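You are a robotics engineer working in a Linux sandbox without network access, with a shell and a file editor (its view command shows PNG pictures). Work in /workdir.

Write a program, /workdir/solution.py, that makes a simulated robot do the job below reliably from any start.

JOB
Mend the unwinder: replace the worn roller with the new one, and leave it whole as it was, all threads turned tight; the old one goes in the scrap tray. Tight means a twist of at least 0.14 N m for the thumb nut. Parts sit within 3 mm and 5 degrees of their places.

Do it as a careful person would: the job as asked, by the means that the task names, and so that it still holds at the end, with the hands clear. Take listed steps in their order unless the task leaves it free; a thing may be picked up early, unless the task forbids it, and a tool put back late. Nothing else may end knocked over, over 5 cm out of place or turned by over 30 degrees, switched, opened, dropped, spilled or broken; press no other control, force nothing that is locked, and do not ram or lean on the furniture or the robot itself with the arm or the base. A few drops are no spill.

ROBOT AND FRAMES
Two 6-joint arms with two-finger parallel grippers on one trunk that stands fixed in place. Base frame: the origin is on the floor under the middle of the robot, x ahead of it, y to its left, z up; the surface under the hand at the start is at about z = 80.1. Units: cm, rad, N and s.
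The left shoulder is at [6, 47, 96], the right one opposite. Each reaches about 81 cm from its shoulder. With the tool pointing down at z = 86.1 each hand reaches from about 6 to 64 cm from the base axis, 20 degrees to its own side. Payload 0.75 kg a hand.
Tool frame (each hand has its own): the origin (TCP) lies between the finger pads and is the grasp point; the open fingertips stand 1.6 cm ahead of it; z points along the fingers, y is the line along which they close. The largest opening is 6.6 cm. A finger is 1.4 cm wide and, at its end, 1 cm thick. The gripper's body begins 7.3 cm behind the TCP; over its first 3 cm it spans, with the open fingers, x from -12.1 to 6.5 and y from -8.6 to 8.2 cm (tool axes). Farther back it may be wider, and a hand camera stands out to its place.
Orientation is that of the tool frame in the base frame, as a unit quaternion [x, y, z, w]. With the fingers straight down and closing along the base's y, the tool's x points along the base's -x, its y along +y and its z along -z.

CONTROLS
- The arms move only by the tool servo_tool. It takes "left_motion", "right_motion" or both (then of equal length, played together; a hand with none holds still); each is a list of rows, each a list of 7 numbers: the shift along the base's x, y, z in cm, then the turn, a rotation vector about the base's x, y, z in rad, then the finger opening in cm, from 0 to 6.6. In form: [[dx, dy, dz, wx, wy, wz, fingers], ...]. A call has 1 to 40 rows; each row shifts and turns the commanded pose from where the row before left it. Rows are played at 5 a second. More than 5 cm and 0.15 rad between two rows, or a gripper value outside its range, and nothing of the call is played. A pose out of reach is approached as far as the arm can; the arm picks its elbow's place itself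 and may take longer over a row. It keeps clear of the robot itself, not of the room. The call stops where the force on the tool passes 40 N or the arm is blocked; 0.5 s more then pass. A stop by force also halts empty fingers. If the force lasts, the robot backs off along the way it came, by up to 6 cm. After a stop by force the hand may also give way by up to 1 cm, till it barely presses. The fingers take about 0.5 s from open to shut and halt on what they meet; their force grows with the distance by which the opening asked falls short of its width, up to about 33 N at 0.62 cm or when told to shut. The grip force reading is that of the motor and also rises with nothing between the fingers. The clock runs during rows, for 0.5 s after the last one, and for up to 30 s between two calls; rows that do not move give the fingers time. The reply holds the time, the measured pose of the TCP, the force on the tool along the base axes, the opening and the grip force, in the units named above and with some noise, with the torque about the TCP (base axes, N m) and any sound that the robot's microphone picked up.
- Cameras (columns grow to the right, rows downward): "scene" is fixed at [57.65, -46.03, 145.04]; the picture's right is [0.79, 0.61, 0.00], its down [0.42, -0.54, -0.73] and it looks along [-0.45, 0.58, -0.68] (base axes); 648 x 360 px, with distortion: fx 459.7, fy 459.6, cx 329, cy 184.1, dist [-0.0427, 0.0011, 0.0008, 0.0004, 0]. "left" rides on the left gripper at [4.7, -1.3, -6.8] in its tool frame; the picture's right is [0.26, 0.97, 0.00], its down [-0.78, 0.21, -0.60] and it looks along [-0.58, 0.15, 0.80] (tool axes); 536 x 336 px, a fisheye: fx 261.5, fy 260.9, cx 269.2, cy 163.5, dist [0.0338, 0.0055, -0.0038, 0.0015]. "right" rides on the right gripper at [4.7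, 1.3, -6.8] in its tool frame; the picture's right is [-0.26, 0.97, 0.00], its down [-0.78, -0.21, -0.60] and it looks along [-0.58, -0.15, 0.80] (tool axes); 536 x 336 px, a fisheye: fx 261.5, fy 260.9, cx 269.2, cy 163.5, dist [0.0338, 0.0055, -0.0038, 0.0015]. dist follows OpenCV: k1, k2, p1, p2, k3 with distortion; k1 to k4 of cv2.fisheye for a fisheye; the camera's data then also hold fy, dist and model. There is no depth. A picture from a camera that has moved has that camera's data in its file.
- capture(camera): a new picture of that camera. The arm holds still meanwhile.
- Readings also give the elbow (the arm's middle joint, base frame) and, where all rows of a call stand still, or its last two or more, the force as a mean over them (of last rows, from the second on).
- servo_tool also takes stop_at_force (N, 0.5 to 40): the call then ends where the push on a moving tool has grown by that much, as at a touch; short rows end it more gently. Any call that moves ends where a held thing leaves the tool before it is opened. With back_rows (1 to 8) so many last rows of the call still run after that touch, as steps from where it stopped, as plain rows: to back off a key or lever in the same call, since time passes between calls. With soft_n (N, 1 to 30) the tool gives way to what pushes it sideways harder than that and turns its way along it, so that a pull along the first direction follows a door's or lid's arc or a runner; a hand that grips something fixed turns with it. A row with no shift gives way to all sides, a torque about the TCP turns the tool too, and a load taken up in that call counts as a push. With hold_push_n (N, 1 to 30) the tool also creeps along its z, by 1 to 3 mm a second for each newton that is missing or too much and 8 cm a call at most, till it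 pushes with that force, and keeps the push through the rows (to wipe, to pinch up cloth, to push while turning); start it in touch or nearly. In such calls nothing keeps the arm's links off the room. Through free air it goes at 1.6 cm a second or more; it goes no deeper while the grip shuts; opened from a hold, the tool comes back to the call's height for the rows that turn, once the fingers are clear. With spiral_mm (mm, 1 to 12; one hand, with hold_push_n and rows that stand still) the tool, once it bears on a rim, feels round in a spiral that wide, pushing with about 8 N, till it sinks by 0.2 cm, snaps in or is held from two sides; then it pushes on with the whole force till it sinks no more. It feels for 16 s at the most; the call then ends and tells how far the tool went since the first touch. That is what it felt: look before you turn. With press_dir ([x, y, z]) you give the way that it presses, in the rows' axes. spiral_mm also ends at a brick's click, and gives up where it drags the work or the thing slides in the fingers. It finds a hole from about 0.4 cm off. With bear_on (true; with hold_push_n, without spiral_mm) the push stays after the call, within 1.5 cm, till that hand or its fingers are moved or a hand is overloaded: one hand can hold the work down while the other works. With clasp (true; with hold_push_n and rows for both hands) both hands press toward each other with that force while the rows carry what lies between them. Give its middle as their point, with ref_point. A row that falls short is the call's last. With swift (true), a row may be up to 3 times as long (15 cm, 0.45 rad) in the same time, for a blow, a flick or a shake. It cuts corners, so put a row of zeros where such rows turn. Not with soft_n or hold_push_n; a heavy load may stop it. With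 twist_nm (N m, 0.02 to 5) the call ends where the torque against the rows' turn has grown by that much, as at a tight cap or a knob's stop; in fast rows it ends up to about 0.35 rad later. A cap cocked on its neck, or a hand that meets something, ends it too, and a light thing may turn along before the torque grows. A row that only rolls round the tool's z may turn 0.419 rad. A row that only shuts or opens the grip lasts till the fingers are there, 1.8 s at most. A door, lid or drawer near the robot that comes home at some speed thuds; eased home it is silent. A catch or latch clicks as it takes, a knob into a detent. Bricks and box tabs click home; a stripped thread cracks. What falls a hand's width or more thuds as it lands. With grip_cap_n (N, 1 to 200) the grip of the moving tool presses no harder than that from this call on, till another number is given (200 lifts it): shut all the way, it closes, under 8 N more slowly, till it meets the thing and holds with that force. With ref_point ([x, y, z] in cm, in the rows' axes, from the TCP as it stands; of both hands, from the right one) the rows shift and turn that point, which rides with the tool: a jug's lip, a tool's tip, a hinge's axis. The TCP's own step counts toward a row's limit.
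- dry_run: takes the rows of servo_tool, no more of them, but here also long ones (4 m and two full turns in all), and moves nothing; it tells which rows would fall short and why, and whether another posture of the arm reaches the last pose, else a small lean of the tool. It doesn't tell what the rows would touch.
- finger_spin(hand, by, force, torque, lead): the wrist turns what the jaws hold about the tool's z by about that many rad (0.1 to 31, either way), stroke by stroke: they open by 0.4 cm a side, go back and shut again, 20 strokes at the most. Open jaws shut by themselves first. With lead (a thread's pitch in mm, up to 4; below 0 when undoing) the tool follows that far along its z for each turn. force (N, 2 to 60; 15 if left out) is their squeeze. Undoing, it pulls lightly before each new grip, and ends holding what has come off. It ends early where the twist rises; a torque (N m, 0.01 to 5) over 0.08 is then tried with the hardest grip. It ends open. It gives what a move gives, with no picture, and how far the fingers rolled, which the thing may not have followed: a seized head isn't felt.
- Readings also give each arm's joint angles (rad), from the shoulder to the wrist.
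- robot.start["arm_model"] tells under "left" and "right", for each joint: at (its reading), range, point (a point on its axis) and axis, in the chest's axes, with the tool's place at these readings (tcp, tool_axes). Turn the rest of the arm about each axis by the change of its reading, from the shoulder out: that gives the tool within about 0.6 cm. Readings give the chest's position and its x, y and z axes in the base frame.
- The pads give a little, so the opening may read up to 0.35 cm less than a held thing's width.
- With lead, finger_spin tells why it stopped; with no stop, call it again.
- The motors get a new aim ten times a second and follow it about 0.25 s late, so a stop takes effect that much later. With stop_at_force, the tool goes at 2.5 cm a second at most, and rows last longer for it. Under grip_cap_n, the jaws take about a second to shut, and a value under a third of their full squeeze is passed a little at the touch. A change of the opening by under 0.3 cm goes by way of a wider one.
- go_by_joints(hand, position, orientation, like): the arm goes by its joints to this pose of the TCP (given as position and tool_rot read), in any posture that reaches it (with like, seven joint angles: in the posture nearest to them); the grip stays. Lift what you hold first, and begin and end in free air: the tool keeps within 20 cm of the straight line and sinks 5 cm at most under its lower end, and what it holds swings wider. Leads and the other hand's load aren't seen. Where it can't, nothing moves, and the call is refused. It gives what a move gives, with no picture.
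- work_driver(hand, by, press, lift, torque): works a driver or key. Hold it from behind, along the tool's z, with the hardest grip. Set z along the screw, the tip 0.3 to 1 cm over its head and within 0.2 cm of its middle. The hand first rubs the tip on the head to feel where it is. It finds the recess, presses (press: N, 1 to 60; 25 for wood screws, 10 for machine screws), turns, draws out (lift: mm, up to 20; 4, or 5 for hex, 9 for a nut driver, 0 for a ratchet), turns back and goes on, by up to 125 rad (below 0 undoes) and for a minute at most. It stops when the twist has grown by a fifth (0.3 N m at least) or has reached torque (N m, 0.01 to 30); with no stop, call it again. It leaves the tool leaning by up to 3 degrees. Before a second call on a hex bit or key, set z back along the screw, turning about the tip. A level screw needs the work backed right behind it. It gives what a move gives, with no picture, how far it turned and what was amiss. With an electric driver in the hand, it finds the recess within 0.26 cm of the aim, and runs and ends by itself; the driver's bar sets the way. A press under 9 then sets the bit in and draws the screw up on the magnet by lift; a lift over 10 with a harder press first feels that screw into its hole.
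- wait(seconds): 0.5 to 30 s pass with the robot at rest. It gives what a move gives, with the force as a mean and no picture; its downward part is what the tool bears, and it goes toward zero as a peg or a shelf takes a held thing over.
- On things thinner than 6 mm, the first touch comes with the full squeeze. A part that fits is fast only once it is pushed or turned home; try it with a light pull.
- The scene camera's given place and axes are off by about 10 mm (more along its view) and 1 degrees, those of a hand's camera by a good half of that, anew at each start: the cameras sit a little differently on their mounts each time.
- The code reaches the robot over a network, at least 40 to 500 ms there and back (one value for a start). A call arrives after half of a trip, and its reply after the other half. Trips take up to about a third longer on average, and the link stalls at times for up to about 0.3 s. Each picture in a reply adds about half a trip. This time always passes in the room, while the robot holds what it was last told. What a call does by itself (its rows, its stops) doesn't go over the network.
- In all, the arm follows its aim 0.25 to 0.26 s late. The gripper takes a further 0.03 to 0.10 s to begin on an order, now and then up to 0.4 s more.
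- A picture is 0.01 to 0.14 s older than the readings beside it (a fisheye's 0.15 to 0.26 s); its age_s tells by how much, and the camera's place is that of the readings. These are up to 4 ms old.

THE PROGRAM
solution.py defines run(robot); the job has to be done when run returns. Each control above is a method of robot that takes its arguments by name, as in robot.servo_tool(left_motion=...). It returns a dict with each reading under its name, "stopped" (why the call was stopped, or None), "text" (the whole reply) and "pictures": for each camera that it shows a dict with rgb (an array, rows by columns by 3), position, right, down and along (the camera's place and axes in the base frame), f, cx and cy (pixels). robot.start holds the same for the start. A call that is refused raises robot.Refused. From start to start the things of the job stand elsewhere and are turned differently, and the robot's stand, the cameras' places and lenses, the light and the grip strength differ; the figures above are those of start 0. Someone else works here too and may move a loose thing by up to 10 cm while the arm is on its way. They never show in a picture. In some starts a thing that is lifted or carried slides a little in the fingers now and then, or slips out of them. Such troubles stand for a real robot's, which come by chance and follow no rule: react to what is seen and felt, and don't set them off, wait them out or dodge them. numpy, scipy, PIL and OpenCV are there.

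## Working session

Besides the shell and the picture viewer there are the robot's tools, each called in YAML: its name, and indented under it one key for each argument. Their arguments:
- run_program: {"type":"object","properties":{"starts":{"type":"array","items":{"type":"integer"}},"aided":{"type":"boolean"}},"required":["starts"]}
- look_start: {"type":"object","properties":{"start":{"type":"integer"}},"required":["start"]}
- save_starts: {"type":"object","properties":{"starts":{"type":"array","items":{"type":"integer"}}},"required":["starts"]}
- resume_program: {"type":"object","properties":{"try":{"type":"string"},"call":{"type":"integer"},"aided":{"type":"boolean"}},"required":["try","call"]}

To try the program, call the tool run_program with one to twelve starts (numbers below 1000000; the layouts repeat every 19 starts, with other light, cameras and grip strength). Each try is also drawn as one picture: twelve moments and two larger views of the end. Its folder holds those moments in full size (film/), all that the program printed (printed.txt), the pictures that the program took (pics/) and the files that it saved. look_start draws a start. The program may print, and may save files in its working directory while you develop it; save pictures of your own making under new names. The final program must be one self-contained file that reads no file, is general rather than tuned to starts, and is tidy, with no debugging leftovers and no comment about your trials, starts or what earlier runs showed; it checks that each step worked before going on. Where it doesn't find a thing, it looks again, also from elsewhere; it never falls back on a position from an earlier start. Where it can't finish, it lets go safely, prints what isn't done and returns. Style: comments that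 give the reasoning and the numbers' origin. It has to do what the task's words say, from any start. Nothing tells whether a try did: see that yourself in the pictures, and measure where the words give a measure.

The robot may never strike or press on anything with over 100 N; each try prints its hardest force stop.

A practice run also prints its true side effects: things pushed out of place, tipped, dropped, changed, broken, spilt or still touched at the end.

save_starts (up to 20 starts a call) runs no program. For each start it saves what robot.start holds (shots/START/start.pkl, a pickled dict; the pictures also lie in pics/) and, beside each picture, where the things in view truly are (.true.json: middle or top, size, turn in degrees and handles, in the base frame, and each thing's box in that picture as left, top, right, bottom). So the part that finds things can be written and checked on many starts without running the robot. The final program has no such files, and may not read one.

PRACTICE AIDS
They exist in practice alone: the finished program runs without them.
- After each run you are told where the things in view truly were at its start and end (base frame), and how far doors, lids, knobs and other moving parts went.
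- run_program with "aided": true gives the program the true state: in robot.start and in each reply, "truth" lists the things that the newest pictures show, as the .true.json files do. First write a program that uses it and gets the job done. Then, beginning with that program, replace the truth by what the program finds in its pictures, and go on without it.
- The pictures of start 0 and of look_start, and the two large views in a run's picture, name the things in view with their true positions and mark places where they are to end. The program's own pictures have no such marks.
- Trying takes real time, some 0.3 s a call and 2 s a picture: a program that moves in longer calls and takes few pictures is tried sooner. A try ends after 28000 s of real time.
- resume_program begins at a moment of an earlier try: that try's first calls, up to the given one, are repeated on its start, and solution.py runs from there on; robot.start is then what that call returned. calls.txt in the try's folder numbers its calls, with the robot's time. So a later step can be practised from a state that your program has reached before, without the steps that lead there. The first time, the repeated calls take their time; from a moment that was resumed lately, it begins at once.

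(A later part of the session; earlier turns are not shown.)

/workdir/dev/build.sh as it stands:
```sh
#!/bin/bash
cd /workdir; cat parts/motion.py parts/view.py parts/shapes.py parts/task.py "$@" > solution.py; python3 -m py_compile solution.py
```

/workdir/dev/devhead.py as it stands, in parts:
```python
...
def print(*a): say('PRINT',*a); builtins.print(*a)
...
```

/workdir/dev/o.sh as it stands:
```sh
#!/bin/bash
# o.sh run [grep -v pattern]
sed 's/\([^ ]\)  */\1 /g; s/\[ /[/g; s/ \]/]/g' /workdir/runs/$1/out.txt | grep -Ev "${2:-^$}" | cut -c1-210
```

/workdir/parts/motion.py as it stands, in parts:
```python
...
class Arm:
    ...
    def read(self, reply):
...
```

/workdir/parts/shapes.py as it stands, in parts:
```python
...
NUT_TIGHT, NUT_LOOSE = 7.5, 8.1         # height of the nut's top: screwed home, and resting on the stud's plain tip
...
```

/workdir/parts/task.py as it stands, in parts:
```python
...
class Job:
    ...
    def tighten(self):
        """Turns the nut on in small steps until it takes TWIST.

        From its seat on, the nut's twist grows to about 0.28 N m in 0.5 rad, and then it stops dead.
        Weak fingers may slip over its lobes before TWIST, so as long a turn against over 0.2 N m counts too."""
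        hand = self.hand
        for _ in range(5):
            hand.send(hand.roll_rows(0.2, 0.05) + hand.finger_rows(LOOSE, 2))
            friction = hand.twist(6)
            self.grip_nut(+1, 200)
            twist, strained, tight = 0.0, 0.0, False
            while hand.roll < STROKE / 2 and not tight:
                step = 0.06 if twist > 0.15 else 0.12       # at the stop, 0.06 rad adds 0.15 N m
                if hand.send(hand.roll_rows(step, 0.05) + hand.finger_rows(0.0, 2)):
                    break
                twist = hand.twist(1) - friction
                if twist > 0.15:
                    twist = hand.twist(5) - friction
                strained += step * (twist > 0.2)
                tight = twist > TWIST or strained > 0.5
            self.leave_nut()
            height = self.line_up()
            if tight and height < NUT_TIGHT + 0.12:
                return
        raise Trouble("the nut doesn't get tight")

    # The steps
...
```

run_program:
  starts: [200,201,202,203,204,205,206,207,208,209,210,211]
  aided: false

```text
start 200: the program ran to its end; ended at 773 s after 406 calls; force stops 0; side effects: none; picture: runs/031_start200/film.png
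truly, at the start (base frame, cm): new roller middle [31.0, -8.9, 82.0], turned -125.0 degrees; thumb nut middle [34.2, 1.7, 86.8], turned -90.0 degrees; worn roller middle [34.2, 1.7, 84.0], turned -90.0 degrees; scrap tray top [40.9, -8.1, 80.4], turned -19.0 degrees; unwinder middle [36.0, 6.5, 83.7], turned -90.0 degrees; scrap tray middle [40.9, -8.1, 81.2], turned -19.0 degrees; read button middle [53.2, 4.8, 81.4], slid to -0.0 (shut 0.0, open 0.4); reagent reservoir middle [57.0, -8.5, 81.5], turned -94.0 degrees; wash bottle middle [68.5, -12.4, 90.5], turned 110.0 degrees; well plate lid middle [57.0, 38.8, 81.7], turned -93.0 degrees; shaker power switch middle [72.4, 6.8, 86.1], turned to 0.0 degrees (shut 0.0, open 60.0); six-well plate middle [57.0, 38.8, 81.0], turned -93.0 degrees; shaker speed dial middle [72.4, -4.6, 86.1], turned to 0.0 degrees (shut 0.0, open 300.0); lab beaker middle [74.5, 16.5, 84.7], turned -90.0 degrees
truly, at the end (base frame, cm): new roller middle [33.7, 1.8, 84.0], turned -126.0 degrees; thumb nut middle [33.7, 1.9, 86.8], turned 14.0 degrees; worn roller middle [40.6, -8.0, 82.4], turned -110.0 degrees; scrap tray top [41.0, -7.9, 80.4], turned -18.0 degrees; unwinder middle [35.7, 6.6, 83.7], turned -92.0 degrees; scrap tray middle [41.0, -7.9, 81.2], turned -18.0 degrees; well plate lid middle [57.0, 38.8, 81.7], turned -93.0 degrees; six-well plate middle [57.0, 38.8, 81.0], turned -93.0 degrees
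truly, parts that move: read button slides from 0 (shut) to 4 (open) mm: -0 at the start, -0 to -0 on the way, -0 at the end; shaker power switch turns from 0 (shut) to 60 (open) degrees: 0 at the start, 0 to 0 on the way, 0 at the end; shaker speed dial turns from 0 (shut) to 300 (open) degrees: 0 at the start, 0 to 0 on the way, 0 at the end; labeller power switch turns from 0 (shut) to 60 (open) degrees: 60 at the start, 60 to 60 on the way, 60 at the end; shaker platform turns from 0 (shut) to 360 (open) degrees: 0 at the start, 0 to 0 on the way, 0 at the end; shaker eccentric turns from 0 (shut) to 360 (open) degrees: -0 at the start, -0 to -0 on the way, -0 at the end
Done: the new roller is on, the nut is tight and the worn roller is in the tray.

start 201: the program ran to its end; ended at 901 s after 445 calls; force stops 0; side effects: none; picture: runs/031_start201/film.png
truly, at the start (base frame, cm): new roller middle [23.1, -6.3, 82.0], turned 100.0 degrees; thumb nut middle [29.2, 1.7, 86.8], turned -90.0 degrees; worn roller middle [29.2, 1.7, 84.0], turned -90.0 degrees; scrap tray top [33.7, -9.5, 80.4], turned 71.0 degrees; unwinder middle [31.0, 6.5, 83.7], turned -90.0 degrees; scrap tray middle [33.7, -9.5, 81.2], turned 71.0 degrees; read button middle [48.2, 4.8, 81.4], slid to -0.0 (shut 0.0, open 0.4); reagent reservoir middle [52.0, -8.5, 81.5], turned -94.0 degrees; well plate lid middle [52.0, 38.8, 81.7], turned -93.0 degrees; six-well plate middle [52.0, 38.8, 81.0], turned -93.0 degrees; shaker power switch middle [67.4, 6.8, 86.1], turned to 0.0 degrees (shut 0.0, open 60.0); wash bottle middle [63.5, -12.4, 90.5], turned 110.0 degrees; lab beaker middle [69.5, 16.5, 84.7], turned -90.0 degrees; twelve-well plate middle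 [66.8, 29.0, 81.0], turned -89.0 degrees; shaker speed dial middle [67.4, -4.6, 86.1], turned to 0.0 degrees (shut 0.0, open 300.0)
truly, at the end (base frame, cm): new roller middle [28.8, 1.9, 84.0], turned 127.0 degrees; thumb nut middle [28.8, 1.9, 86.8], turned 42.0 degrees; worn roller middle [33.8, -9.6, 82.4], turned -102.0 degrees; scrap tray top [33.8, -9.4, 80.4], turned 71.0 degrees; unwinder middle [30.8, 6.6, 83.7], turned -92.0 degrees; scrap tray middle [33.8, -9.4, 81.2], turned 71.0 degrees; well plate lid middle [52.0, 38.8, 81.7], turned -93.0 degrees; six-well plate middle [52.0, 38.8, 81.0], turned -93.0 degrees; labeller power switch middle [52.8, 49.9, 83.9], turned to 60.0 degrees (shut 0.0, open 60.0); read button middle [48.2, 4.8, 81.4], slid to -0.0 (shut 0.0, open 0.4); reagent reservoir middle [52.0, -8.5, 81.5], turned -94.0 degrees
truly, parts that move: read button slides from 0 (shut) to 4 (open) mm: -0 at the start, -0 to -0 on the way, -0 at the end; shaker power switch turns from 0 (shut) to 60 (open) degrees: 0 at the start, 0 to 0 on the way, 0 at the end; shaker speed dial turns from 0 (shut) to 300 (open) degrees: 0 at the start, 0 to 0 on the way, 0 at the end; labeller power switch turns from 0 (shut) to 60 (open) degrees: 60 at the start, 60 to 60 on the way, 60 at the end; shaker platform turns from 0 (shut) to 360 (open) degrees: 0 at the start, 0 to 0 on the way, 0 at the end
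Done: the new roller is on, the nut is tight and the worn roller is in the tray.

start 202: the program ran to its end; ended at 759 s after 456 calls; force stops 0; side effects: none; picture: runs/031_start202/film.png
truly, at the start (base frame, cm): new roller middle [57.8, 11.2, 82.0], turned -165.0 degrees; thumb nut middle [44.2, 6.7, 86.8], turned -90.0 degrees; worn roller middle [44.2, 6.7, 84.0], turned -90.0 degrees; scrap tray top [44.9, -6.1, 80.4], turned -47.0 degrees; scrap tray middle [44.9, -6.1, 81.2], turned -47.0 degrees; unwinder middle [46.0, 11.5, 83.7], turned -90.0 degrees
truly, at the end (base frame, cm): new roller middle [43.8, 6.8, 84.0], turned -178.0 degrees; thumb nut middle [43.8, 6.8, 86.8], turned 25.0 degrees; worn roller middle [44.6, -6.3, 82.4], turned -97.0 degrees; scrap tray top [45.1, -6.4, 80.4], turned -47.0 degrees; unwinder middle [45.7, 11.5, 83.7], turned -92.0 degrees; scrap tray middle [45.1, -6.4, 81.2], turned -47.0 degrees
truly, parts that move: read button slides from 0 (shut) to 4 (open) mm: -0 at the start, -0 to -0 on the way, -0 at the end; shaker power switch turns from 0 (shut) to 60 (open) degrees: 0 at the start, 0 to 0 on the way, 0 at the end; shaker speed dial turns from 0 (shut) to 300 (open) degrees: 0 at the start, 0 to 0 on the way, 0 at the end; labeller power switch turns from 0 (shut) to 60 (open) degrees: 60 at the start, 60 to 60 on the way, 60 at the end; shaker platform turns from 0 (shut) to 360 (open) degrees: 0 at the start, 0 to 0 on the way, 0 at the end
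the new roller isn't where it was; trying again
Done: the new roller is on, the nut is tight and the worn roller is in the tray.

start 203: the program ran to its end; ended at 764 s after 474 calls; force stops 0; side effects: none; picture: runs/031_start203/film.png
truly, at the start (base frame, cm): new roller middle [24.8, -10.1, 82.0], turned -14.0 degrees; thumb nut middle [29.2, 1.7, 86.8], turned -90.0 degrees; worn roller middle [29.2, 1.7, 84.0], turned -90.0 degrees; scrap tray top [38.0, -9.0, 80.4], turned -90.0 degrees; unwinder middle [31.0, 6.5, 83.7], turned -90.0 degrees; scrap tray middle [38.0, -9.0, 81.2], turned -90.0 degrees; read button middle [48.2, 4.8, 81.4], slid to -0.0 (shut 0.0, open 0.4); reagent reservoir middle [52.0, -8.5, 81.5], turned -94.0 degrees; wash bottle middle [63.5, -12.4, 90.5], turned 110.0 degrees; shaker power switch middle [67.4, 6.8, 86.1], turned to 0.0 degrees (shut 0.0, open 60.0)
truly, at the end (base frame, cm): new roller middle [28.8, 1.8, 84.0], turned -99.0 degrees; thumb nut middle [28.8, 1.8, 86.8], turned 46.0 degrees; worn roller middle [38.3, -8.8, 82.4], turned -105.0 degrees; scrap tray top [38.2, -8.8, 80.4], turned -90.0 degrees; unwinder middle [30.8, 6.6, 83.7], turned -92.0 degrees; scrap tray middle [38.2, -8.8, 81.2], turned -90.0 degrees; well plate lid middle [52.0, 38.8, 81.7], turned -93.0 degrees; six-well plate middle [52.0, 38.8, 81.0], turned -93.0 degrees; read button middle [48.2, 4.8, 81.4], slid to -0.0 (shut 0.0, open 0.4); reagent reservoir middle [52.0, -8.5, 81.5], turned -94.0 degrees
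truly, parts that move: read button slides from 0 (shut) to 4 (open) mm: -0 at the start, -0 to -0 on the way, -0 at the end; shaker power switch turns from 0 (shut) to 60 (open) degrees: 0 at the start, 0 to 0 on the way, 0 at the end; shaker speed dial turns from 0 (shut) to 300 (open) degrees: 0 at the start, 0 to 0 on the way, 0 at the end; labeller power switch turns from 0 (shut) to 60 (open) degrees: 60 at the start, 60 to 60 on the way, 60 at the end; shaker platform turns from 0 (shut) to 360 (open) degrees: 0 at the start, 0 to 0 on the way, 0 at the end
the new roller isn't where it was; trying again
Done: the new roller is on, the nut is tight and the worn roller is in the tray.

start 204: the program ran to its end; ended at 661 s after 382 calls; force stops 0; side effects: none; picture: runs/031_start204/film.png
truly, at the start (base frame, cm): new roller middle [35.4, 0.2, 82.0], turned 19.0 degrees; thumb nut middle [39.2, 11.7, 86.8], turned -90.0 degrees; worn roller middle [39.2, 11.7, 84.0], turned -90.0 degrees; scrap tray top [48.0, 1.0, 80.4], turned -90.0 degrees; unwinder middle [41.0, 16.5, 83.7], turned -90.0 degrees; scrap tray middle [48.0, 1.0, 81.2], turned -90.0 degrees; read button middle [58.2, 14.8, 81.4], slid to -0.0 (shut 0.0, open 0.4); reagent reservoir middle [62.0, 1.5, 81.5], turned -94.0 degrees; wash bottle middle [73.5, -2.4, 90.5], turned 110.0 degrees; well plate lid middle [62.0, 48.8, 81.7], turned -93.0 degrees; six-well plate middle [62.0, 48.8, 81.0], turned -93.0 degrees
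truly, at the end (base frame, cm): new roller middle [39.1, 11.6, 84.0], turned 29.0 degrees; thumb nut middle [39.2, 11.6, 86.8], turned 101.0 degrees; worn roller middle [48.0, 1.3, 82.4], turned -90.0 degrees; scrap tray top [48.2, 0.8, 80.4], turned -90.0 degrees; unwinder middle [41.0, 16.4, 83.7], turned -90.0 degrees; read button middle [58.2, 14.8, 81.4], slid to -0.0 (shut 0.0, open 0.4)
truly, parts that move: read button slides from 0 (shut) to 4 (open) mm: -0 at the start, -0 to -0 on the way, -0 at the end; shaker power switch turns from 0 (shut) to 60 (open) degrees: 0 at the start, 0 to 0 on the way, 0 at the end; shaker speed dial turns from 0 (shut) to 300 (open) degrees: 0 at the start, 0 to 0 on the way, 0 at the end; labeller power switch turns from 0 (shut) to 60 (open) degrees: 60 at the start, 60 to 60 on the way, 60 at the end; shaker platform turns from 0 (shut) to 360 (open) degrees: 0 at the start, 0 to 0 on the way, 0 at the end
Done: the new roller is on, the nut is tight and the worn roller is in the tray.

start 205: the program ran to its end; ended at 702 s after 378 calls; force stops 0; side effects: none; picture: runs/031_start205/film.png
truly, at the start (base frame, cm): new roller middle [34.6, -17.4, 82.0], turned -62.0 degrees; thumb nut middle [34.2, -3.3, 86.8], turned -90.0 degrees; worn roller middle [34.2, -3.3, 84.0], turned -90.0 degrees; scrap tray top [43.0, -14.0, 80.4], turned -90.0 degrees; unwinder middle [36.0, 1.5, 83.7], turned -90.0 degrees; scrap tray middle [43.0, -14.0, 81.2], turned -90.0 degrees; reagent reservoir middle [57.0, -13.5, 81.5], turned -94.0 degrees; read button middle [53.2, -0.2, 81.4], slid to -0.0 (shut 0.0, open 0.4); wash bottle middle [68.5, -17.4, 90.5], turned 110.0 degrees; shaker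 speed dial middle [72.4, -9.6, 86.1], turned to 0.0 degrees (shut 0.0, open 300.0)
truly, at the end (base frame, cm): new roller middle [33.8, -3.6, 84.0], turned -51.0 degrees; thumb nut middle [33.8, -3.6, 86.8], turned 87.0 degrees; worn roller middle [43.6, -13.8, 82.4], turned -107.0 degrees; scrap tray top [43.2, -13.8, 80.4], turned -90.0 degrees; scrap tray middle [43.2, -13.8, 81.2], turned -90.0 degrees; unwinder middle [35.7, 1.1, 83.7], turned -92.0 degrees; well plate lid middle [57.0, 33.8, 81.7], turned -93.0 degrees; six-well plate middle [57.0, 33.8, 81.0], turned -93.0 degrees; labeller power switch middle [57.8, 44.9, 83.9], turned to 60.0 degrees (shut 0.0, open 60.0); reagent reservoir middle [57.0, -13.5, 81.5], turned -94.0 degrees
truly, parts that move: read button slides from 0 (shut) to 4 (open) mm: -0 at the start, -0 to -0 on the way, -0 at the end; shaker speed dial turns from 0 (shut) to 300 (open) degrees: 0 at the start, 0 to 0 on the way, 0 at the end; labeller power switch turns from 0 (shut) to 60 (open) degrees: 60 at the start, 60 to 60 on the way, 60 at the end; shaker power switch turns from 0 (shut) to 60 (open) degrees: 0 at the start, 0 to 0 on the way, 0 at the end; shaker platform turns from 0 (shut) to 360 (open) degrees: 0 at the start, 0 to 0 on the way, 0 at the end; shaker eccentric turns from 0 (shut) to 360 (open) degrees: -0 at the start, -0 to -0 on the way, -0 at the end
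Done: the new roller is on, the nut is tight and the worn roller is in the tray.

start 206: the program ran to its end; ended at 783 s after 455 calls; force stops 0; side effects: none; picture: runs/031_start206/film.png
truly, at the start (base frame, cm): new roller middle [39.7, -15.3, 82.0], turned -109.0 degrees; thumb nut middle [44.2, -3.3, 86.8], turned -90.0 degrees; worn roller middle [44.2, -3.3, 84.0], turned -90.0 degrees; scrap tray top [53.0, -14.0, 80.4], turned -90.0 degrees; unwinder middle [46.0, 1.5, 83.7], turned -90.0 degrees; read button middle [63.2, -0.2, 81.4], slid to -0.0 (shut 0.0, open 0.4); scrap tray middle [53.0, -14.0, 81.2], turned -90.0 degrees
truly, at the end (base frame, cm): new roller middle [43.8, -3.2, 84.0], turned -128.0 degrees; thumb nut middle [43.7, -3.2, 86.8], turned 90.0 degrees; worn roller middle [53.3, -14.1, 82.4], turned -103.0 degrees; scrap tray top [53.3, -13.7, 80.4], turned -90.0 degrees; scrap tray middle [53.3, -13.7, 81.2], turned -90.0 degrees; unwinder middle [45.7, 1.5, 83.7], turned -93.0 degrees
truly, parts that move: read button slides from 0 (shut) to 4 (open) mm: -0 at the start, -0 to -0 on the way, -0 at the end; shaker power switch turns from 0 (shut) to 60 (open) degrees: 0 at the start, 0 to 0 on the way, 0 at the end; shaker speed dial turns from 0 (shut) to 300 (open) degrees: 0 at the start, 0 to 0 on the way, 0 at the end; labeller power switch turns from 0 (shut) to 60 (open) degrees: 60 at the start, 60 to 60 on the way, 60 at the end; shaker platform turns from 0 (shut) to 360 (open) degrees: 0 at the start, 0 to 0 on the way, 0 at the end; shaker eccentric turns from 0 (shut) to 360 (open) degrees: -0 at the start, -0 to -0 on the way, -0 at the end
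the new roller isn't where it was; trying again
Done: the new roller is on, the nut is tight and the worn roller is in the tray.

start 207: the program ran to its end; ended at 766 s after 394 calls; force stops 0; side effects: none; picture: runs/031_start207/film.png
truly, at the start (base frame, cm): new roller middle [35.8, -5.0, 82.0], turned 71.0 degrees; thumb nut middle [39.2, 1.7, 86.8], turned -90.0 degrees; worn roller middle [39.2, 1.7, 84.0], turned -90.0 degrees; scrap tray top [48.0, -9.0, 80.4], turned -90.0 degrees; unwinder middle [41.0, 6.5, 83.7], turned -90.0 degrees; scrap tray middle [48.0, -9.0, 81.2], turned -90.0 degrees; read button middle [58.2, 4.8, 81.4], slid to -0.0 (shut 0.0, open 0.4); reagent reservoir middle [62.0, -8.5, 81.5], turned -94.0 degrees
truly, at the end (base frame, cm): new roller middle [38.8, 1.8, 84.0], turned 69.0 degrees; thumb nut middle [38.8, 1.8, 86.8], turned 83.0 degrees; worn roller middle [47.8, -9.5, 82.4], turned -112.0 degrees; scrap tray top [48.1, -8.9, 80.4], turned -90.0 degrees; unwinder middle [40.7, 6.6, 83.7], turned -92.0 degrees; scrap tray middle [48.1, -8.9, 81.2], turned -90.0 degrees; well plate lid middle [62.0, 38.8, 81.7], turned -93.0 degrees; six-well plate middle [62.0, 38.8, 81.0], turned -93.0 degrees
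truly, parts that move: read button slides from 0 (shut) to 4 (open) mm: -0 at the start, -0 to -0 on the way, -0 at the end; shaker power switch turns from 0 (shut) to 60 (open) degrees: 0 at the start, 0 to 0 on the way, 0 at the end; shaker speed dial turns from 0 (shut) to 300 (open) degrees: 0 at the start, 0 to 0 on the way, 0 at the end; labeller power switch turns from 0 (shut) to 60 (open) degrees: 60 at the start, 60 to 60 on the way, 60 at the end; shaker platform turns from 0 (shut) to 360 (open) degrees: 0 at the start, 0 to 0 on the way, 0 at the end
the nut isn't where it was; trying again
Done: the new roller is on, the nut is tight and the worn roller is in the tray.

start 208: the program ran to its end; ended at 854 s after 408 calls; force stops 0; side effects: none; picture: runs/031_start208/film.png
truly, at the start (base frame, cm): new roller middle [43.3, -5.2, 82.0], turned -91.0 degrees; thumb nut middle [44.2, 6.7, 86.8], turned -90.0 degrees; worn roller middle [44.2, 6.7, 84.0], turned -90.0 degrees; scrap tray top [53.0, -4.0, 80.4], turned -90.0 degrees; unwinder middle [46.0, 11.5, 83.7], turned -90.0 degrees; scrap tray middle [53.0, -4.0, 81.2], turned -90.0 degrees; read button middle [63.2, 9.8, 81.4], slid to -0.0 (shut 0.0, open 0.4)
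truly, at the end (base frame, cm): new roller middle [44.0, 6.7, 84.0], turned -80.0 degrees; thumb nut middle [43.9, 6.7, 86.8], turned 83.0 degrees; worn roller middle [52.9, -3.9, 82.4], turned -101.0 degrees; scrap tray top [53.3, -3.7, 80.4], turned -90.0 degrees; unwinder middle [45.8, 11.5, 83.7], turned -91.0 degrees
truly, parts that move: read button slides from 0 (shut) to 4 (open) mm: -0 at the start, -0 to -0 on the way, -0 at the end; shaker power switch turns from 0 (shut) to 60 (open) degrees: 0 at the start, 0 to 0 on the way, 0 at the end; shaker speed dial turns from 0 (shut) to 300 (open) degrees: 0 at the start, 0 to 0 on the way, 0 at the end; labeller power switch turns from 0 (shut) to 60 (open) degrees: 60 at the start, 60 to 60 on the way, 60 at the end; shaker platform turns from 0 (shut) to 360 (open) degrees: 0 at the start, 0 to 0 on the way, 0 at the end; shaker eccentric turns from 0 (shut) to 360 (open) degrees: -0 at the start, -0 to -0 on the way, -0 at the end
Done: the new roller is on, the nut is tight and the worn roller is in the tray.

start 209: the program ran to its end; ended at 644 s after 310 calls; force stops 0; side effects: none; picture: runs/031_start209/film.png
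truly, at the start (base frame, cm): new roller middle [42.0, 6.6, 82.0], turned -75.0 degrees; thumb nut middle [29.2, -3.3, 86.8], turned -90.0 degrees; worn roller middle [29.2, -3.3, 84.0], turned -90.0 degrees; scrap tray top [27.3, -14.3, 80.4], turned 93.0 degrees; scrap tray middle [27.3, -14.3, 81.2], turned 93.0 degrees; unwinder middle [31.0, 1.5, 83.7], turned -90.0 degrees; reagent reservoir middle [52.0, -13.5, 81.5], turned -94.0 degrees; read button middle [48.2, -0.2, 81.4], slid to -0.0 (shut 0.0, open 0.4); wash bottle middle [63.5, -17.4, 90.5], turned 110.0 degrees; well plate lid middle [52.0, 33.8, 81.7], turned -93.0 degrees; six-well plate middle [52.0, 33.8, 81.0], turned -93.0 degrees; shaker speed dial middle [67.4, -9.6, 86.1], turned to 0.0 degrees (shut 0.0, open 300.0); shaker power switch middle [67.4, 1.8, 86.1], turned to 0.0 degrees (shut 0.0, open 60.0); lab beaker middle [69.5, 11.5, 84.7], turned -90.0 degrees; twelve-well plate middle [66.8, 24.0, 81.0], turned -89.0 degrees
truly, at the end (base frame, cm): new roller middle [29.0, -3.5, 84.0], turned -93.0 degrees; thumb nut middle [29.0, -3.4, 86.8], turned 104.0 degrees; worn roller middle [27.5, -14.2, 82.4], turned -96.0 degrees; scrap tray top [27.3, -14.2, 80.4], turned 93.0 degrees; scrap tray middle [27.3, -14.2, 81.2], turned 93.0 degrees; well plate lid middle [52.0, 33.8, 81.7], turned -93.0 degrees; six-well plate middle [52.0, 33.8, 81.0], turned -93.0 degrees; unwinder middle [30.9, 1.3, 83.7], turned -91.0 degrees; reagent reservoir middle [52.0, -13.5, 81.5], turned -94.0 degrees
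truly, parts that move: read button slides from 0 (shut) to 4 (open) mm: -0 at the start, -0 to -0 on the way, -0 at the end; shaker speed dial turns from 0 (shut) to 300 (open) degrees: 0 at the start, 0 to 0 on the way, 0 at the end; shaker power switch turns from 0 (shut) to 60 (open) degrees: 0 at the start, 0 to 0 on the way, 0 at the end; labeller power switch turns from 0 (shut) to 60 (open) degrees: 60 at the start, 60 to 60 on the way, 60 at the end; shaker platform turns from 0 (shut) to 360 (open) degrees: 0 at the start, 0 to 0 on the way, 0 at the end; shaker eccentric turns from 0 (shut) to 360 (open) degrees: -0 at the start, -0 to -0 on the way, -0 at the end
Done: the new roller is on, the nut is tight and the worn roller is in the tray.

start 210: the program ran to its end; ended at 658 s after 342 calls; force stops 0; side effects: none; picture: runs/031_start210/film.png
truly, at the start (base frame, cm): new roller middle [34.3, -10.1, 82.0], turned -140.0 degrees; thumb nut middle [39.2, -3.3, 86.8], turned -90.0 degrees; worn roller middle [39.2, -3.3, 84.0], turned -90.0 degrees; scrap tray top [45.8, -13.1, 80.4], turned -173.0 degrees; unwinder middle [41.0, 1.5, 83.7], turned -90.0 degrees; read button middle [58.2, -0.2, 81.4], slid to -0.0 (shut 0.0, open 0.4); scrap tray middle [45.8, -13.1, 81.2], turned -173.0 degrees; well plate lid middle [62.0, 33.8, 81.7], turned -93.0 degrees; six-well plate middle [62.0, 33.8, 81.0], turned -93.0 degrees; reagent reservoir middle [62.0, -13.5, 81.5], turned -94.0 degrees
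truly, at the end (base frame, cm): new roller middle [39.0, -3.4, 84.0], turned -140.0 degrees; thumb nut middle [38.9, -3.4, 86.8], turned 61.0 degrees; worn roller middle [46.0, -13.0, 82.4], turned -103.0 degrees; scrap tray top [45.9, -13.0, 80.4], turned -173.0 degrees; scrap tray middle [45.9, -13.0, 81.2], turned -173.0 degrees; unwinder middle [40.9, 1.3, 83.7], turned -91.0 degrees
truly, parts that move: read button slides from 0 (shut) to 4 (open) mm: -0 at the start, -0 to -0 on the way, -0 at the end; shaker power switch turns from 0 (shut) to 60 (open) degrees: 0 at the start, 0 to 0 on the way, 0 at the end; shaker speed dial turns from 0 (shut) to 300 (open) degrees: 0 at the start, 0 to 0 on the way, 0 at the end; labeller power switch turns from 0 (shut) to 60 (open) degrees: 60 at the start, 60 to 60 on the way, 60 at the end; shaker platform turns from 0 (shut) to 360 (open) degrees: 0 at the start, 0 to 0 on the way, 0 at the end
Done: the new roller is on, the nut is tight and the worn roller is in the tray.

start 211: the program ran to its end; ended at 701 s after 399 calls; force stops 0; side effects: none; picture: runs/031_start211/film.png
truly, at the start (base frame, cm): new roller middle [38.3, -13.7, 82.0], turned 30.0 degrees; thumb nut middle [44.2, -3.3, 86.8], turned -90.0 degrees; worn roller middle [44.2, -3.3, 84.0], turned -90.0 degrees; scrap tray top [46.7, -16.8, 80.4], turned 78.0 degrees; unwinder middle [46.0, 1.5, 83.7], turned -90.0 degrees; scrap tray middle [46.7, -16.8, 81.2], turned 78.0 degrees; read button middle [63.2, -0.2, 81.4], slid to -0.0 (shut 0.0, open 0.4); reagent reservoir middle [67.0, -13.5, 81.5], turned -94.0 degrees
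truly, at the end (base frame, cm): new roller middle [44.0, -3.5, 84.0], turned 33.0 degrees; thumb nut middle [44.0, -3.5, 86.8], turned 19.0 degrees; worn roller middle [46.6, -17.1, 82.4], turned -102.0 degrees; scrap tray top [47.1, -16.5, 80.4], turned 78.0 degrees; scrap tray middle [47.1, -16.5, 81.2], turned 78.0 degrees; unwinder middle [45.9, 1.2, 83.7], turned -91.0 degrees
truly, parts that move: read button slides from 0 (shut) to 4 (open) mm: -0 at the start, -0 to -0 on the way, -0 at the end; shaker power switch turns from 0 (shut) to 60 (open) degrees: 0 at the start, 0 to 0 on the way, 0 at the end; shaker speed dial turns from 0 (shut) to 300 (open) degrees: 0 at the start, 0 to 0 on the way, 0 at the end; labeller power switch turns from 0 (shut) to 60 (open) degrees: 60 at the start, 60 to 60 on the way, 60 at the end
Done: the new roller is on, the nut is tight and the worn roller is in the tray.
```

```bash
cd /workdir; for r in 030_start144 030_start146 030_start150 030_start153; do echo == $r; dev/o.sh $r | grep -E '> (undo|pull_off|put_on|run_down|tighten|inspect)|on_spindle|twist' | sed -E 's/.*on_spindle [a-z ]*([0-9.]+|None) \([^)]*\) \(\[([0-9.-]+), ([0-9.-]+), ([0-9.]+)\].*/(\2,\3)/; s/.*twist ([0-9.-]+) roll.*\(\[([0-9.-]+), ([0-9.-]+),.*/T\1(\2,\3)/; s/ *> ([a-z_]+).*/\n\1:/' | tr '\n' ' ' | sed 's/  /\n/g'; echo; done
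```

```text
== 030_start144
 undo: (29.2,1.7) (29.2,1.7) (29.2,1.7) (29.2,1.7) (29.2,1.6) (29.2,1.6) (29.2,1.6) (29.2,1.6) (29.2,1.6) (29.2,1.6)
pull_off:
pull_off: (23.1,-6.3)
put_on: (29.2,1.6) (27.5,19.6) (32.4,16.7)
put_on:
run_down: (29.2,1.6) (29.2,1.6) (29.2,1.6) (29.2,1.6) (29.2,1.6) (29.1,1.6) (29.1,1.7) (29.1,1.7)
tighten: T0.059(29.1,1.7) (29.1,1.7) T0.068(29.1,1.7) T0.223(29.1,1.6) T0.273(29.1,1.6) T0.301(29.1,1.6) T0.297(29.1,1.6) T0.447(29.1,1.6) T0.348(29.1,1.6) T0.24(29.1,1.6) T0.18(29.1,1.6) T0.271(29.0,1.7) T0.387(29.0,1.7) T0.481(29.0,1.7) (29.0,1.7)
inspect: (29.0,1.7) (29.0,1.7) (29.0,1.7) (29.0,1.7) T-0.024(29.0,1.7) STEP 0 roll 1.663 twist -0.257 nut 127.0 unw -90.0 open 2.63 STEP 1 roll 1.611 twist -0.288 nut 130.0 unw -90.0 open 2.63 STEP 2 roll 1.559 twist -0.246 nut 133.0 unw -90.0 open 2.63 STEP 3 roll 1.497 twist -0.221 nut 136.0 unw -90.0 open 2.63 STEP 4 roll 1.447 twist -0.179 nut 139.0 unw -90.0 open 2.63 STEP 5 roll 1.382 twist -0.089 nut 143.0 unw -90.0 open 2.63 STEP 6 roll 1.325 twist -0.13 nut 146.0 unw -90.0 open 2.63 STEP 7 roll 1.269 twist -0.09 nut 149.0 unw -90.0 open 2.63 STEP 8 roll 1.216 twist -0.07 nut 152.0 unw -90.0 open 2.63 STEP 9 roll 1.164 twist -0.037 nut 155.0 unw -90.0 open 2.63 STEP 10 roll 1.098 twist -0.003 nut 159.0 unw -90.0 open 2.63 STEP 11 roll 1.049 twist -0.046 nut 162.0 unw -90.0 open 2.63 STEP 12 roll 0.99 twist -0.053 nut 165.0 unw -90.0 open 2.63 STEP 13 roll 0.941 twist -0.033 nut 168.0 unw -90.0 open 2.63 
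== 030_start146
 undo: (29.2,1.7) (29.2,1.7) (29.2,1.7) (29.2,1.7) (29.2,1.7) (29.2,1.7) (29.2,1.7) (29.2,1.7) (29.2,1.7) (29.2,1.7)
pull_off:
pull_off: (24.8,-10.1)
put_on: (29.2,1.7) (28.4,19.7)
put_on:
run_down: (29.2,1.7) (29.2,1.7) (29.2,1.7) (29.2,1.7) (29.2,1.7) (29.2,1.7) (29.2,1.7) (29.1,1.7)
tighten: T0.047(29.1,1.7) (29.1,1.7) T0.024(29.1,1.7) T0.201(29.1,1.7) T0.302(29.1,1.7) T0.286(29.1,1.7) T0.29(29.1,1.7) T0.244(29.1,1.7) T0.252(29.1,1.7) T0.179(29.1,1.7) T0.121(29.1,1.7) T0.428(29.1,1.7) (29.1,1.7)
inspect: (29.1,1.7) (29.1,1.7) (29.1,1.7) (29.1,1.7) T-0.032(29.1,1.7) STEP 0 roll 1.665 twist -0.104 nut 106.0 unw -90.0 open 2.67 STEP 1 roll 1.604 twist -0.1 nut 106.0 unw -90.0 open 2.65 STEP 2 roll 1.548 twist -0.041 nut 106.0 unw -90.0 open 2.63 STEP 3 roll 1.494 twist -0.121 nut 107.0 unw -90.0 open 2.61 STEP 4 roll 1.447 twist -0.201 nut 109.0 unw -90.0 open 2.61 STEP 5 roll 1.396 twist -0.21 nut 111.0 unw -90.0 open 2.61 STEP 6 roll 1.332 twist -0.193 nut 115.0 unw -90.0 open 2.61 STEP 7 roll 1.272 twist -0.141 nut 118.0 unw -90.0 open 2.61 STEP 8 roll 1.215 twist -0.137 nut 121.0 unw -90.0 open 2.61 STEP 9 roll 1.164 twist -0.114 nut 124.0 unw -90.0 open 2.61 STEP 10 roll 1.107 twist -0.08 nut 127.0 unw -90.0 open 2.61 STEP 11 roll 1.044 twist -0.061 nut 131.0 unw -90.0 open 2.61 STEP 12 roll 0.995 twist -0.004 nut 134.0 unw -90.0 open 2.61 STEP 13 roll 0.937 twist -0.068 nut 137.0 unw -90.0 open 2.61 
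== 030_start150
 undo: (39.2,1.7) (39.2,1.7) (39.2,1.7) (39.2,1.7) (39.1,1.7) (39.1,1.7) (39.1,1.7) (39.1,1.7) (39.1,1.7) (39.1,1.7)
pull_off:
pull_off: (35.8,-5.0)
put_on: (39.1,1.7) (37.7,19.9)
put_on:
run_down: (39.1,1.7) (39.1,1.7) (39.1,1.7) (39.0,1.7) (38.9,1.8) (38.9,1.8) (38.8,1.8) (38.8,1.8) (38.7,1.9)
tighten: T0.005(38.7,1.9) T0.248(38.5,2.0) T0.262(38.5,2.0) T0.335(38.5,2.0) T0.463(38.5,2.0) (38.5,2.0)
inspect: (38.5,2.0) (38.5,2.0) (38.5,2.0) (38.5,2.0) T-0.026(38.5,2.0) STEP 0 roll 1.665 twist -0.208 nut -13.0 unw -93.0 open 2.63 STEP 1 roll 1.611 twist -0.198 nut -10.0 unw -93.0 open 2.63 STEP 2 roll 1.555 twist -0.262 nut -8.0 unw -93.0 open 2.63 STEP 3 roll 1.499 twist -0.252 nut -4.0 unw -93.0 open 2.63 STEP 4 roll 1.442 twist -0.181 nut -1.0 unw -93.0 open 2.63 STEP 5 roll 1.386 twist -0.161 nut 2.0 unw -93.0 open 2.63 STEP 6 roll 1.328 twist -0.124 nut 5.0 unw -93.0 open 2.63 STEP 7 roll 1.269 twist -0.088 nut 9.0 unw -93.0 open 2.63 STEP 8 roll 1.215 twist -0.081 nut 12.0 unw -93.0 open 2.63 STEP 9 roll 1.157 twist -0.044 nut 15.0 unw -93.0 open 2.63 STEP 10 roll 1.098 twist -0.031 nut 18.0 unw -93.0 open 2.63 STEP 11 roll 1.045 twist -0.031 nut 21.0 unw -93.0 open 2.63 STEP 12 roll 0.993 twist -0.057 nut 24.0 unw -93.0 open 2.63 STEP 13 roll 0.937 twist -0.041 nut 28.0 unw -93.0 open 2.63 
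== 030_start153
 undo: (39.2,-3.3) (39.2,-3.3) (39.2,-3.3) (39.1,-3.4) (39.1,-3.4) (39.1,-3.4) (39.0,-3.5) (38.9,-3.5) (38.8,-3.6) (38.8,-3.6)
pull_off:
pull_off: (34.3,-10.1)
put_on: (38.8,-3.6) (38.2,15.2)
put_on:
run_down: (38.8,-3.6) (38.8,-3.6) (38.8,-3.6) (38.8,-3.6) (38.8,-3.6) (38.8,-3.6) (38.7,-3.6) (38.7,-3.6) (38.7,-3.6)
tighten: T0.026(38.7,-3.6) T0.242(38.7,-3.6) T0.311(38.7,-3.6) T0.489(38.7,-3.6) (38.7,-3.6)
inspect: (38.7,-3.6) (38.7,-3.6) (38.7,-3.6) (38.7,-3.6) T-0.043(38.7,-3.6) STEP 0 roll 1.662 twist -0.23 nut 40.0 unw -93.0 open 2.66 STEP 1 roll 1.606 twist -0.247 nut 43.0 unw -93.0 open 2.66 STEP 2 roll 1.55 twist -0.233 nut 47.0 unw -93.0 open 2.66 STEP 3 roll 1.492 twist -0.2 nut 50.0 unw -93.0 open 2.66 STEP 4 roll 1.438 twist -0.076 nut 53.0 unw -93.0 open 2.66 STEP 5 roll 1.375 twist -0.064 nut 56.0 unw -93.0 open 2.66 STEP 6 roll 1.318 twist -0.038 nut 59.0 unw -93.0 open 2.66 STEP 7 roll 1.264 twist -0.004 nut 61.0 unw -93.0 open 2.66 STEP 8 roll 1.203 twist -0.041 nut 65.0 unw -93.0 open 2.66 STEP 9 roll 1.145 twist 0.021 nut 68.0 unw -93.0 open 2.66 STEP 10 roll 1.091 twist 0.022 nut 71.0 unw -93.0 open 2.66 STEP 11 roll 1.04 twist -0.017 nut 73.0 unw -93.0 open 2.66 STEP 12 roll 0.981 twist -0.0 nut 77.0 unw -93.0 open 2.66 STEP 13 roll 0.929 twist -0.005 nut 80.0 unw -93.0 open 2.66 
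```

View /workdir/runs/031_start206/film.png

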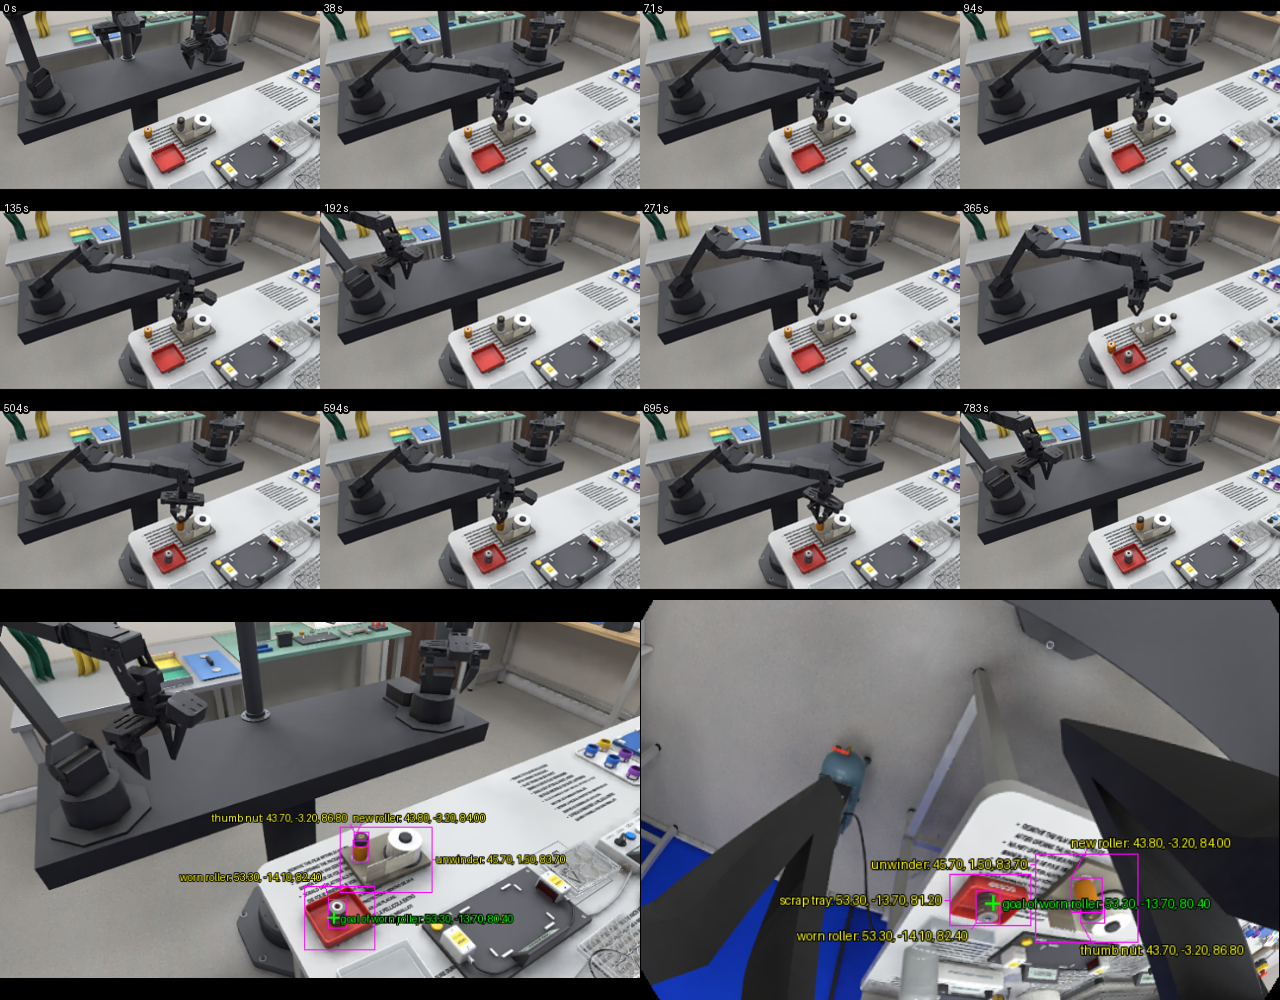

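View /workdir/start0/pics/000_scene.png

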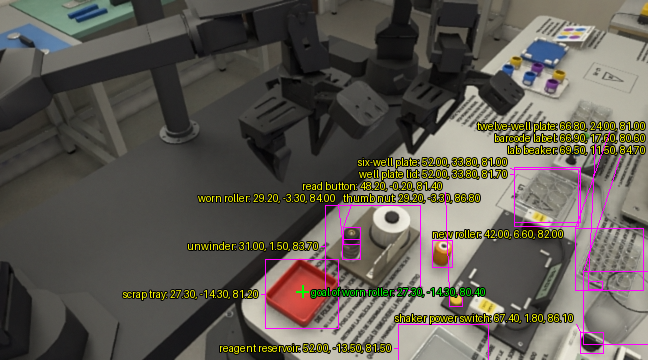

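```bash
cd /workdir; python3 - <<'EOF'
p='parts/task.py'; s=open(p).read()
s=s.replace('''            if tight and height < NUT_TIGHT + 0.12:
                return
''','''            if tight and height < NUT_TIGHT + 0.12:
                print("The nut took a twist of %.2f N m." % twist)
                return
''')
open(p,'w').write(s)
EOF
cat dev/tight.py dev/tight.sh; dev/build.sh dev/devhead.py dev/tight.py; grep -l "slipped out" runs/0{2[0-3],2[5-9],3}*/printed.txt
```

```text
def main(robot):
    _run(robot); job=STATE['job']
    job.visit(); h=job.hand; job.line_up(); way=-1
    h.send(h.roll_rows(way*0.2,0.05)+h.finger_rows(LOOSE,2)); fr=h.twist(8)
    job.grip_nut(way,200); say('WAY',way,'friction',round(fr,3),'nut',tr('thumb nut')[1])
    for i in range(14):
        h.send(h.roll_rows(way*0.055,0.05)+h.finger_rows(0.0,2)); t=np.mean([-np.dot(robot.wait(seconds=0.5)[h.side+'_torque'],h.T[:3,2]) for _ in range(3)])
        say('STEP',i,'roll',round(h.roll,3),'twist',round(t-fr,3),'nut',tr('thumb nut')[1],'unw',tr('unwinder')[1],'open',h.opening)
    job.leave_nut(); job.retire()
#!/bin/bash
cd /workdir
for r in runs/$1_*; do r=${r##*/}; o=$(dev/o.sh $r); echo -n "${r##*start}: "; echo "$o" | sed -n '/> tighten/,/> inspect/p' | grep -E ' twist' | sed 's/[][(),]/ /g' | awk '{printf "%.2f@%d ", $2,$8}'; echo "$o" | grep -E 'WAY|STEP' | awk '/WAY/{printf "\n     undo fr %s: ", $4} /STEP/{printf "%.2f@%d ", $6,$8}' | cut -c1-230; done
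```

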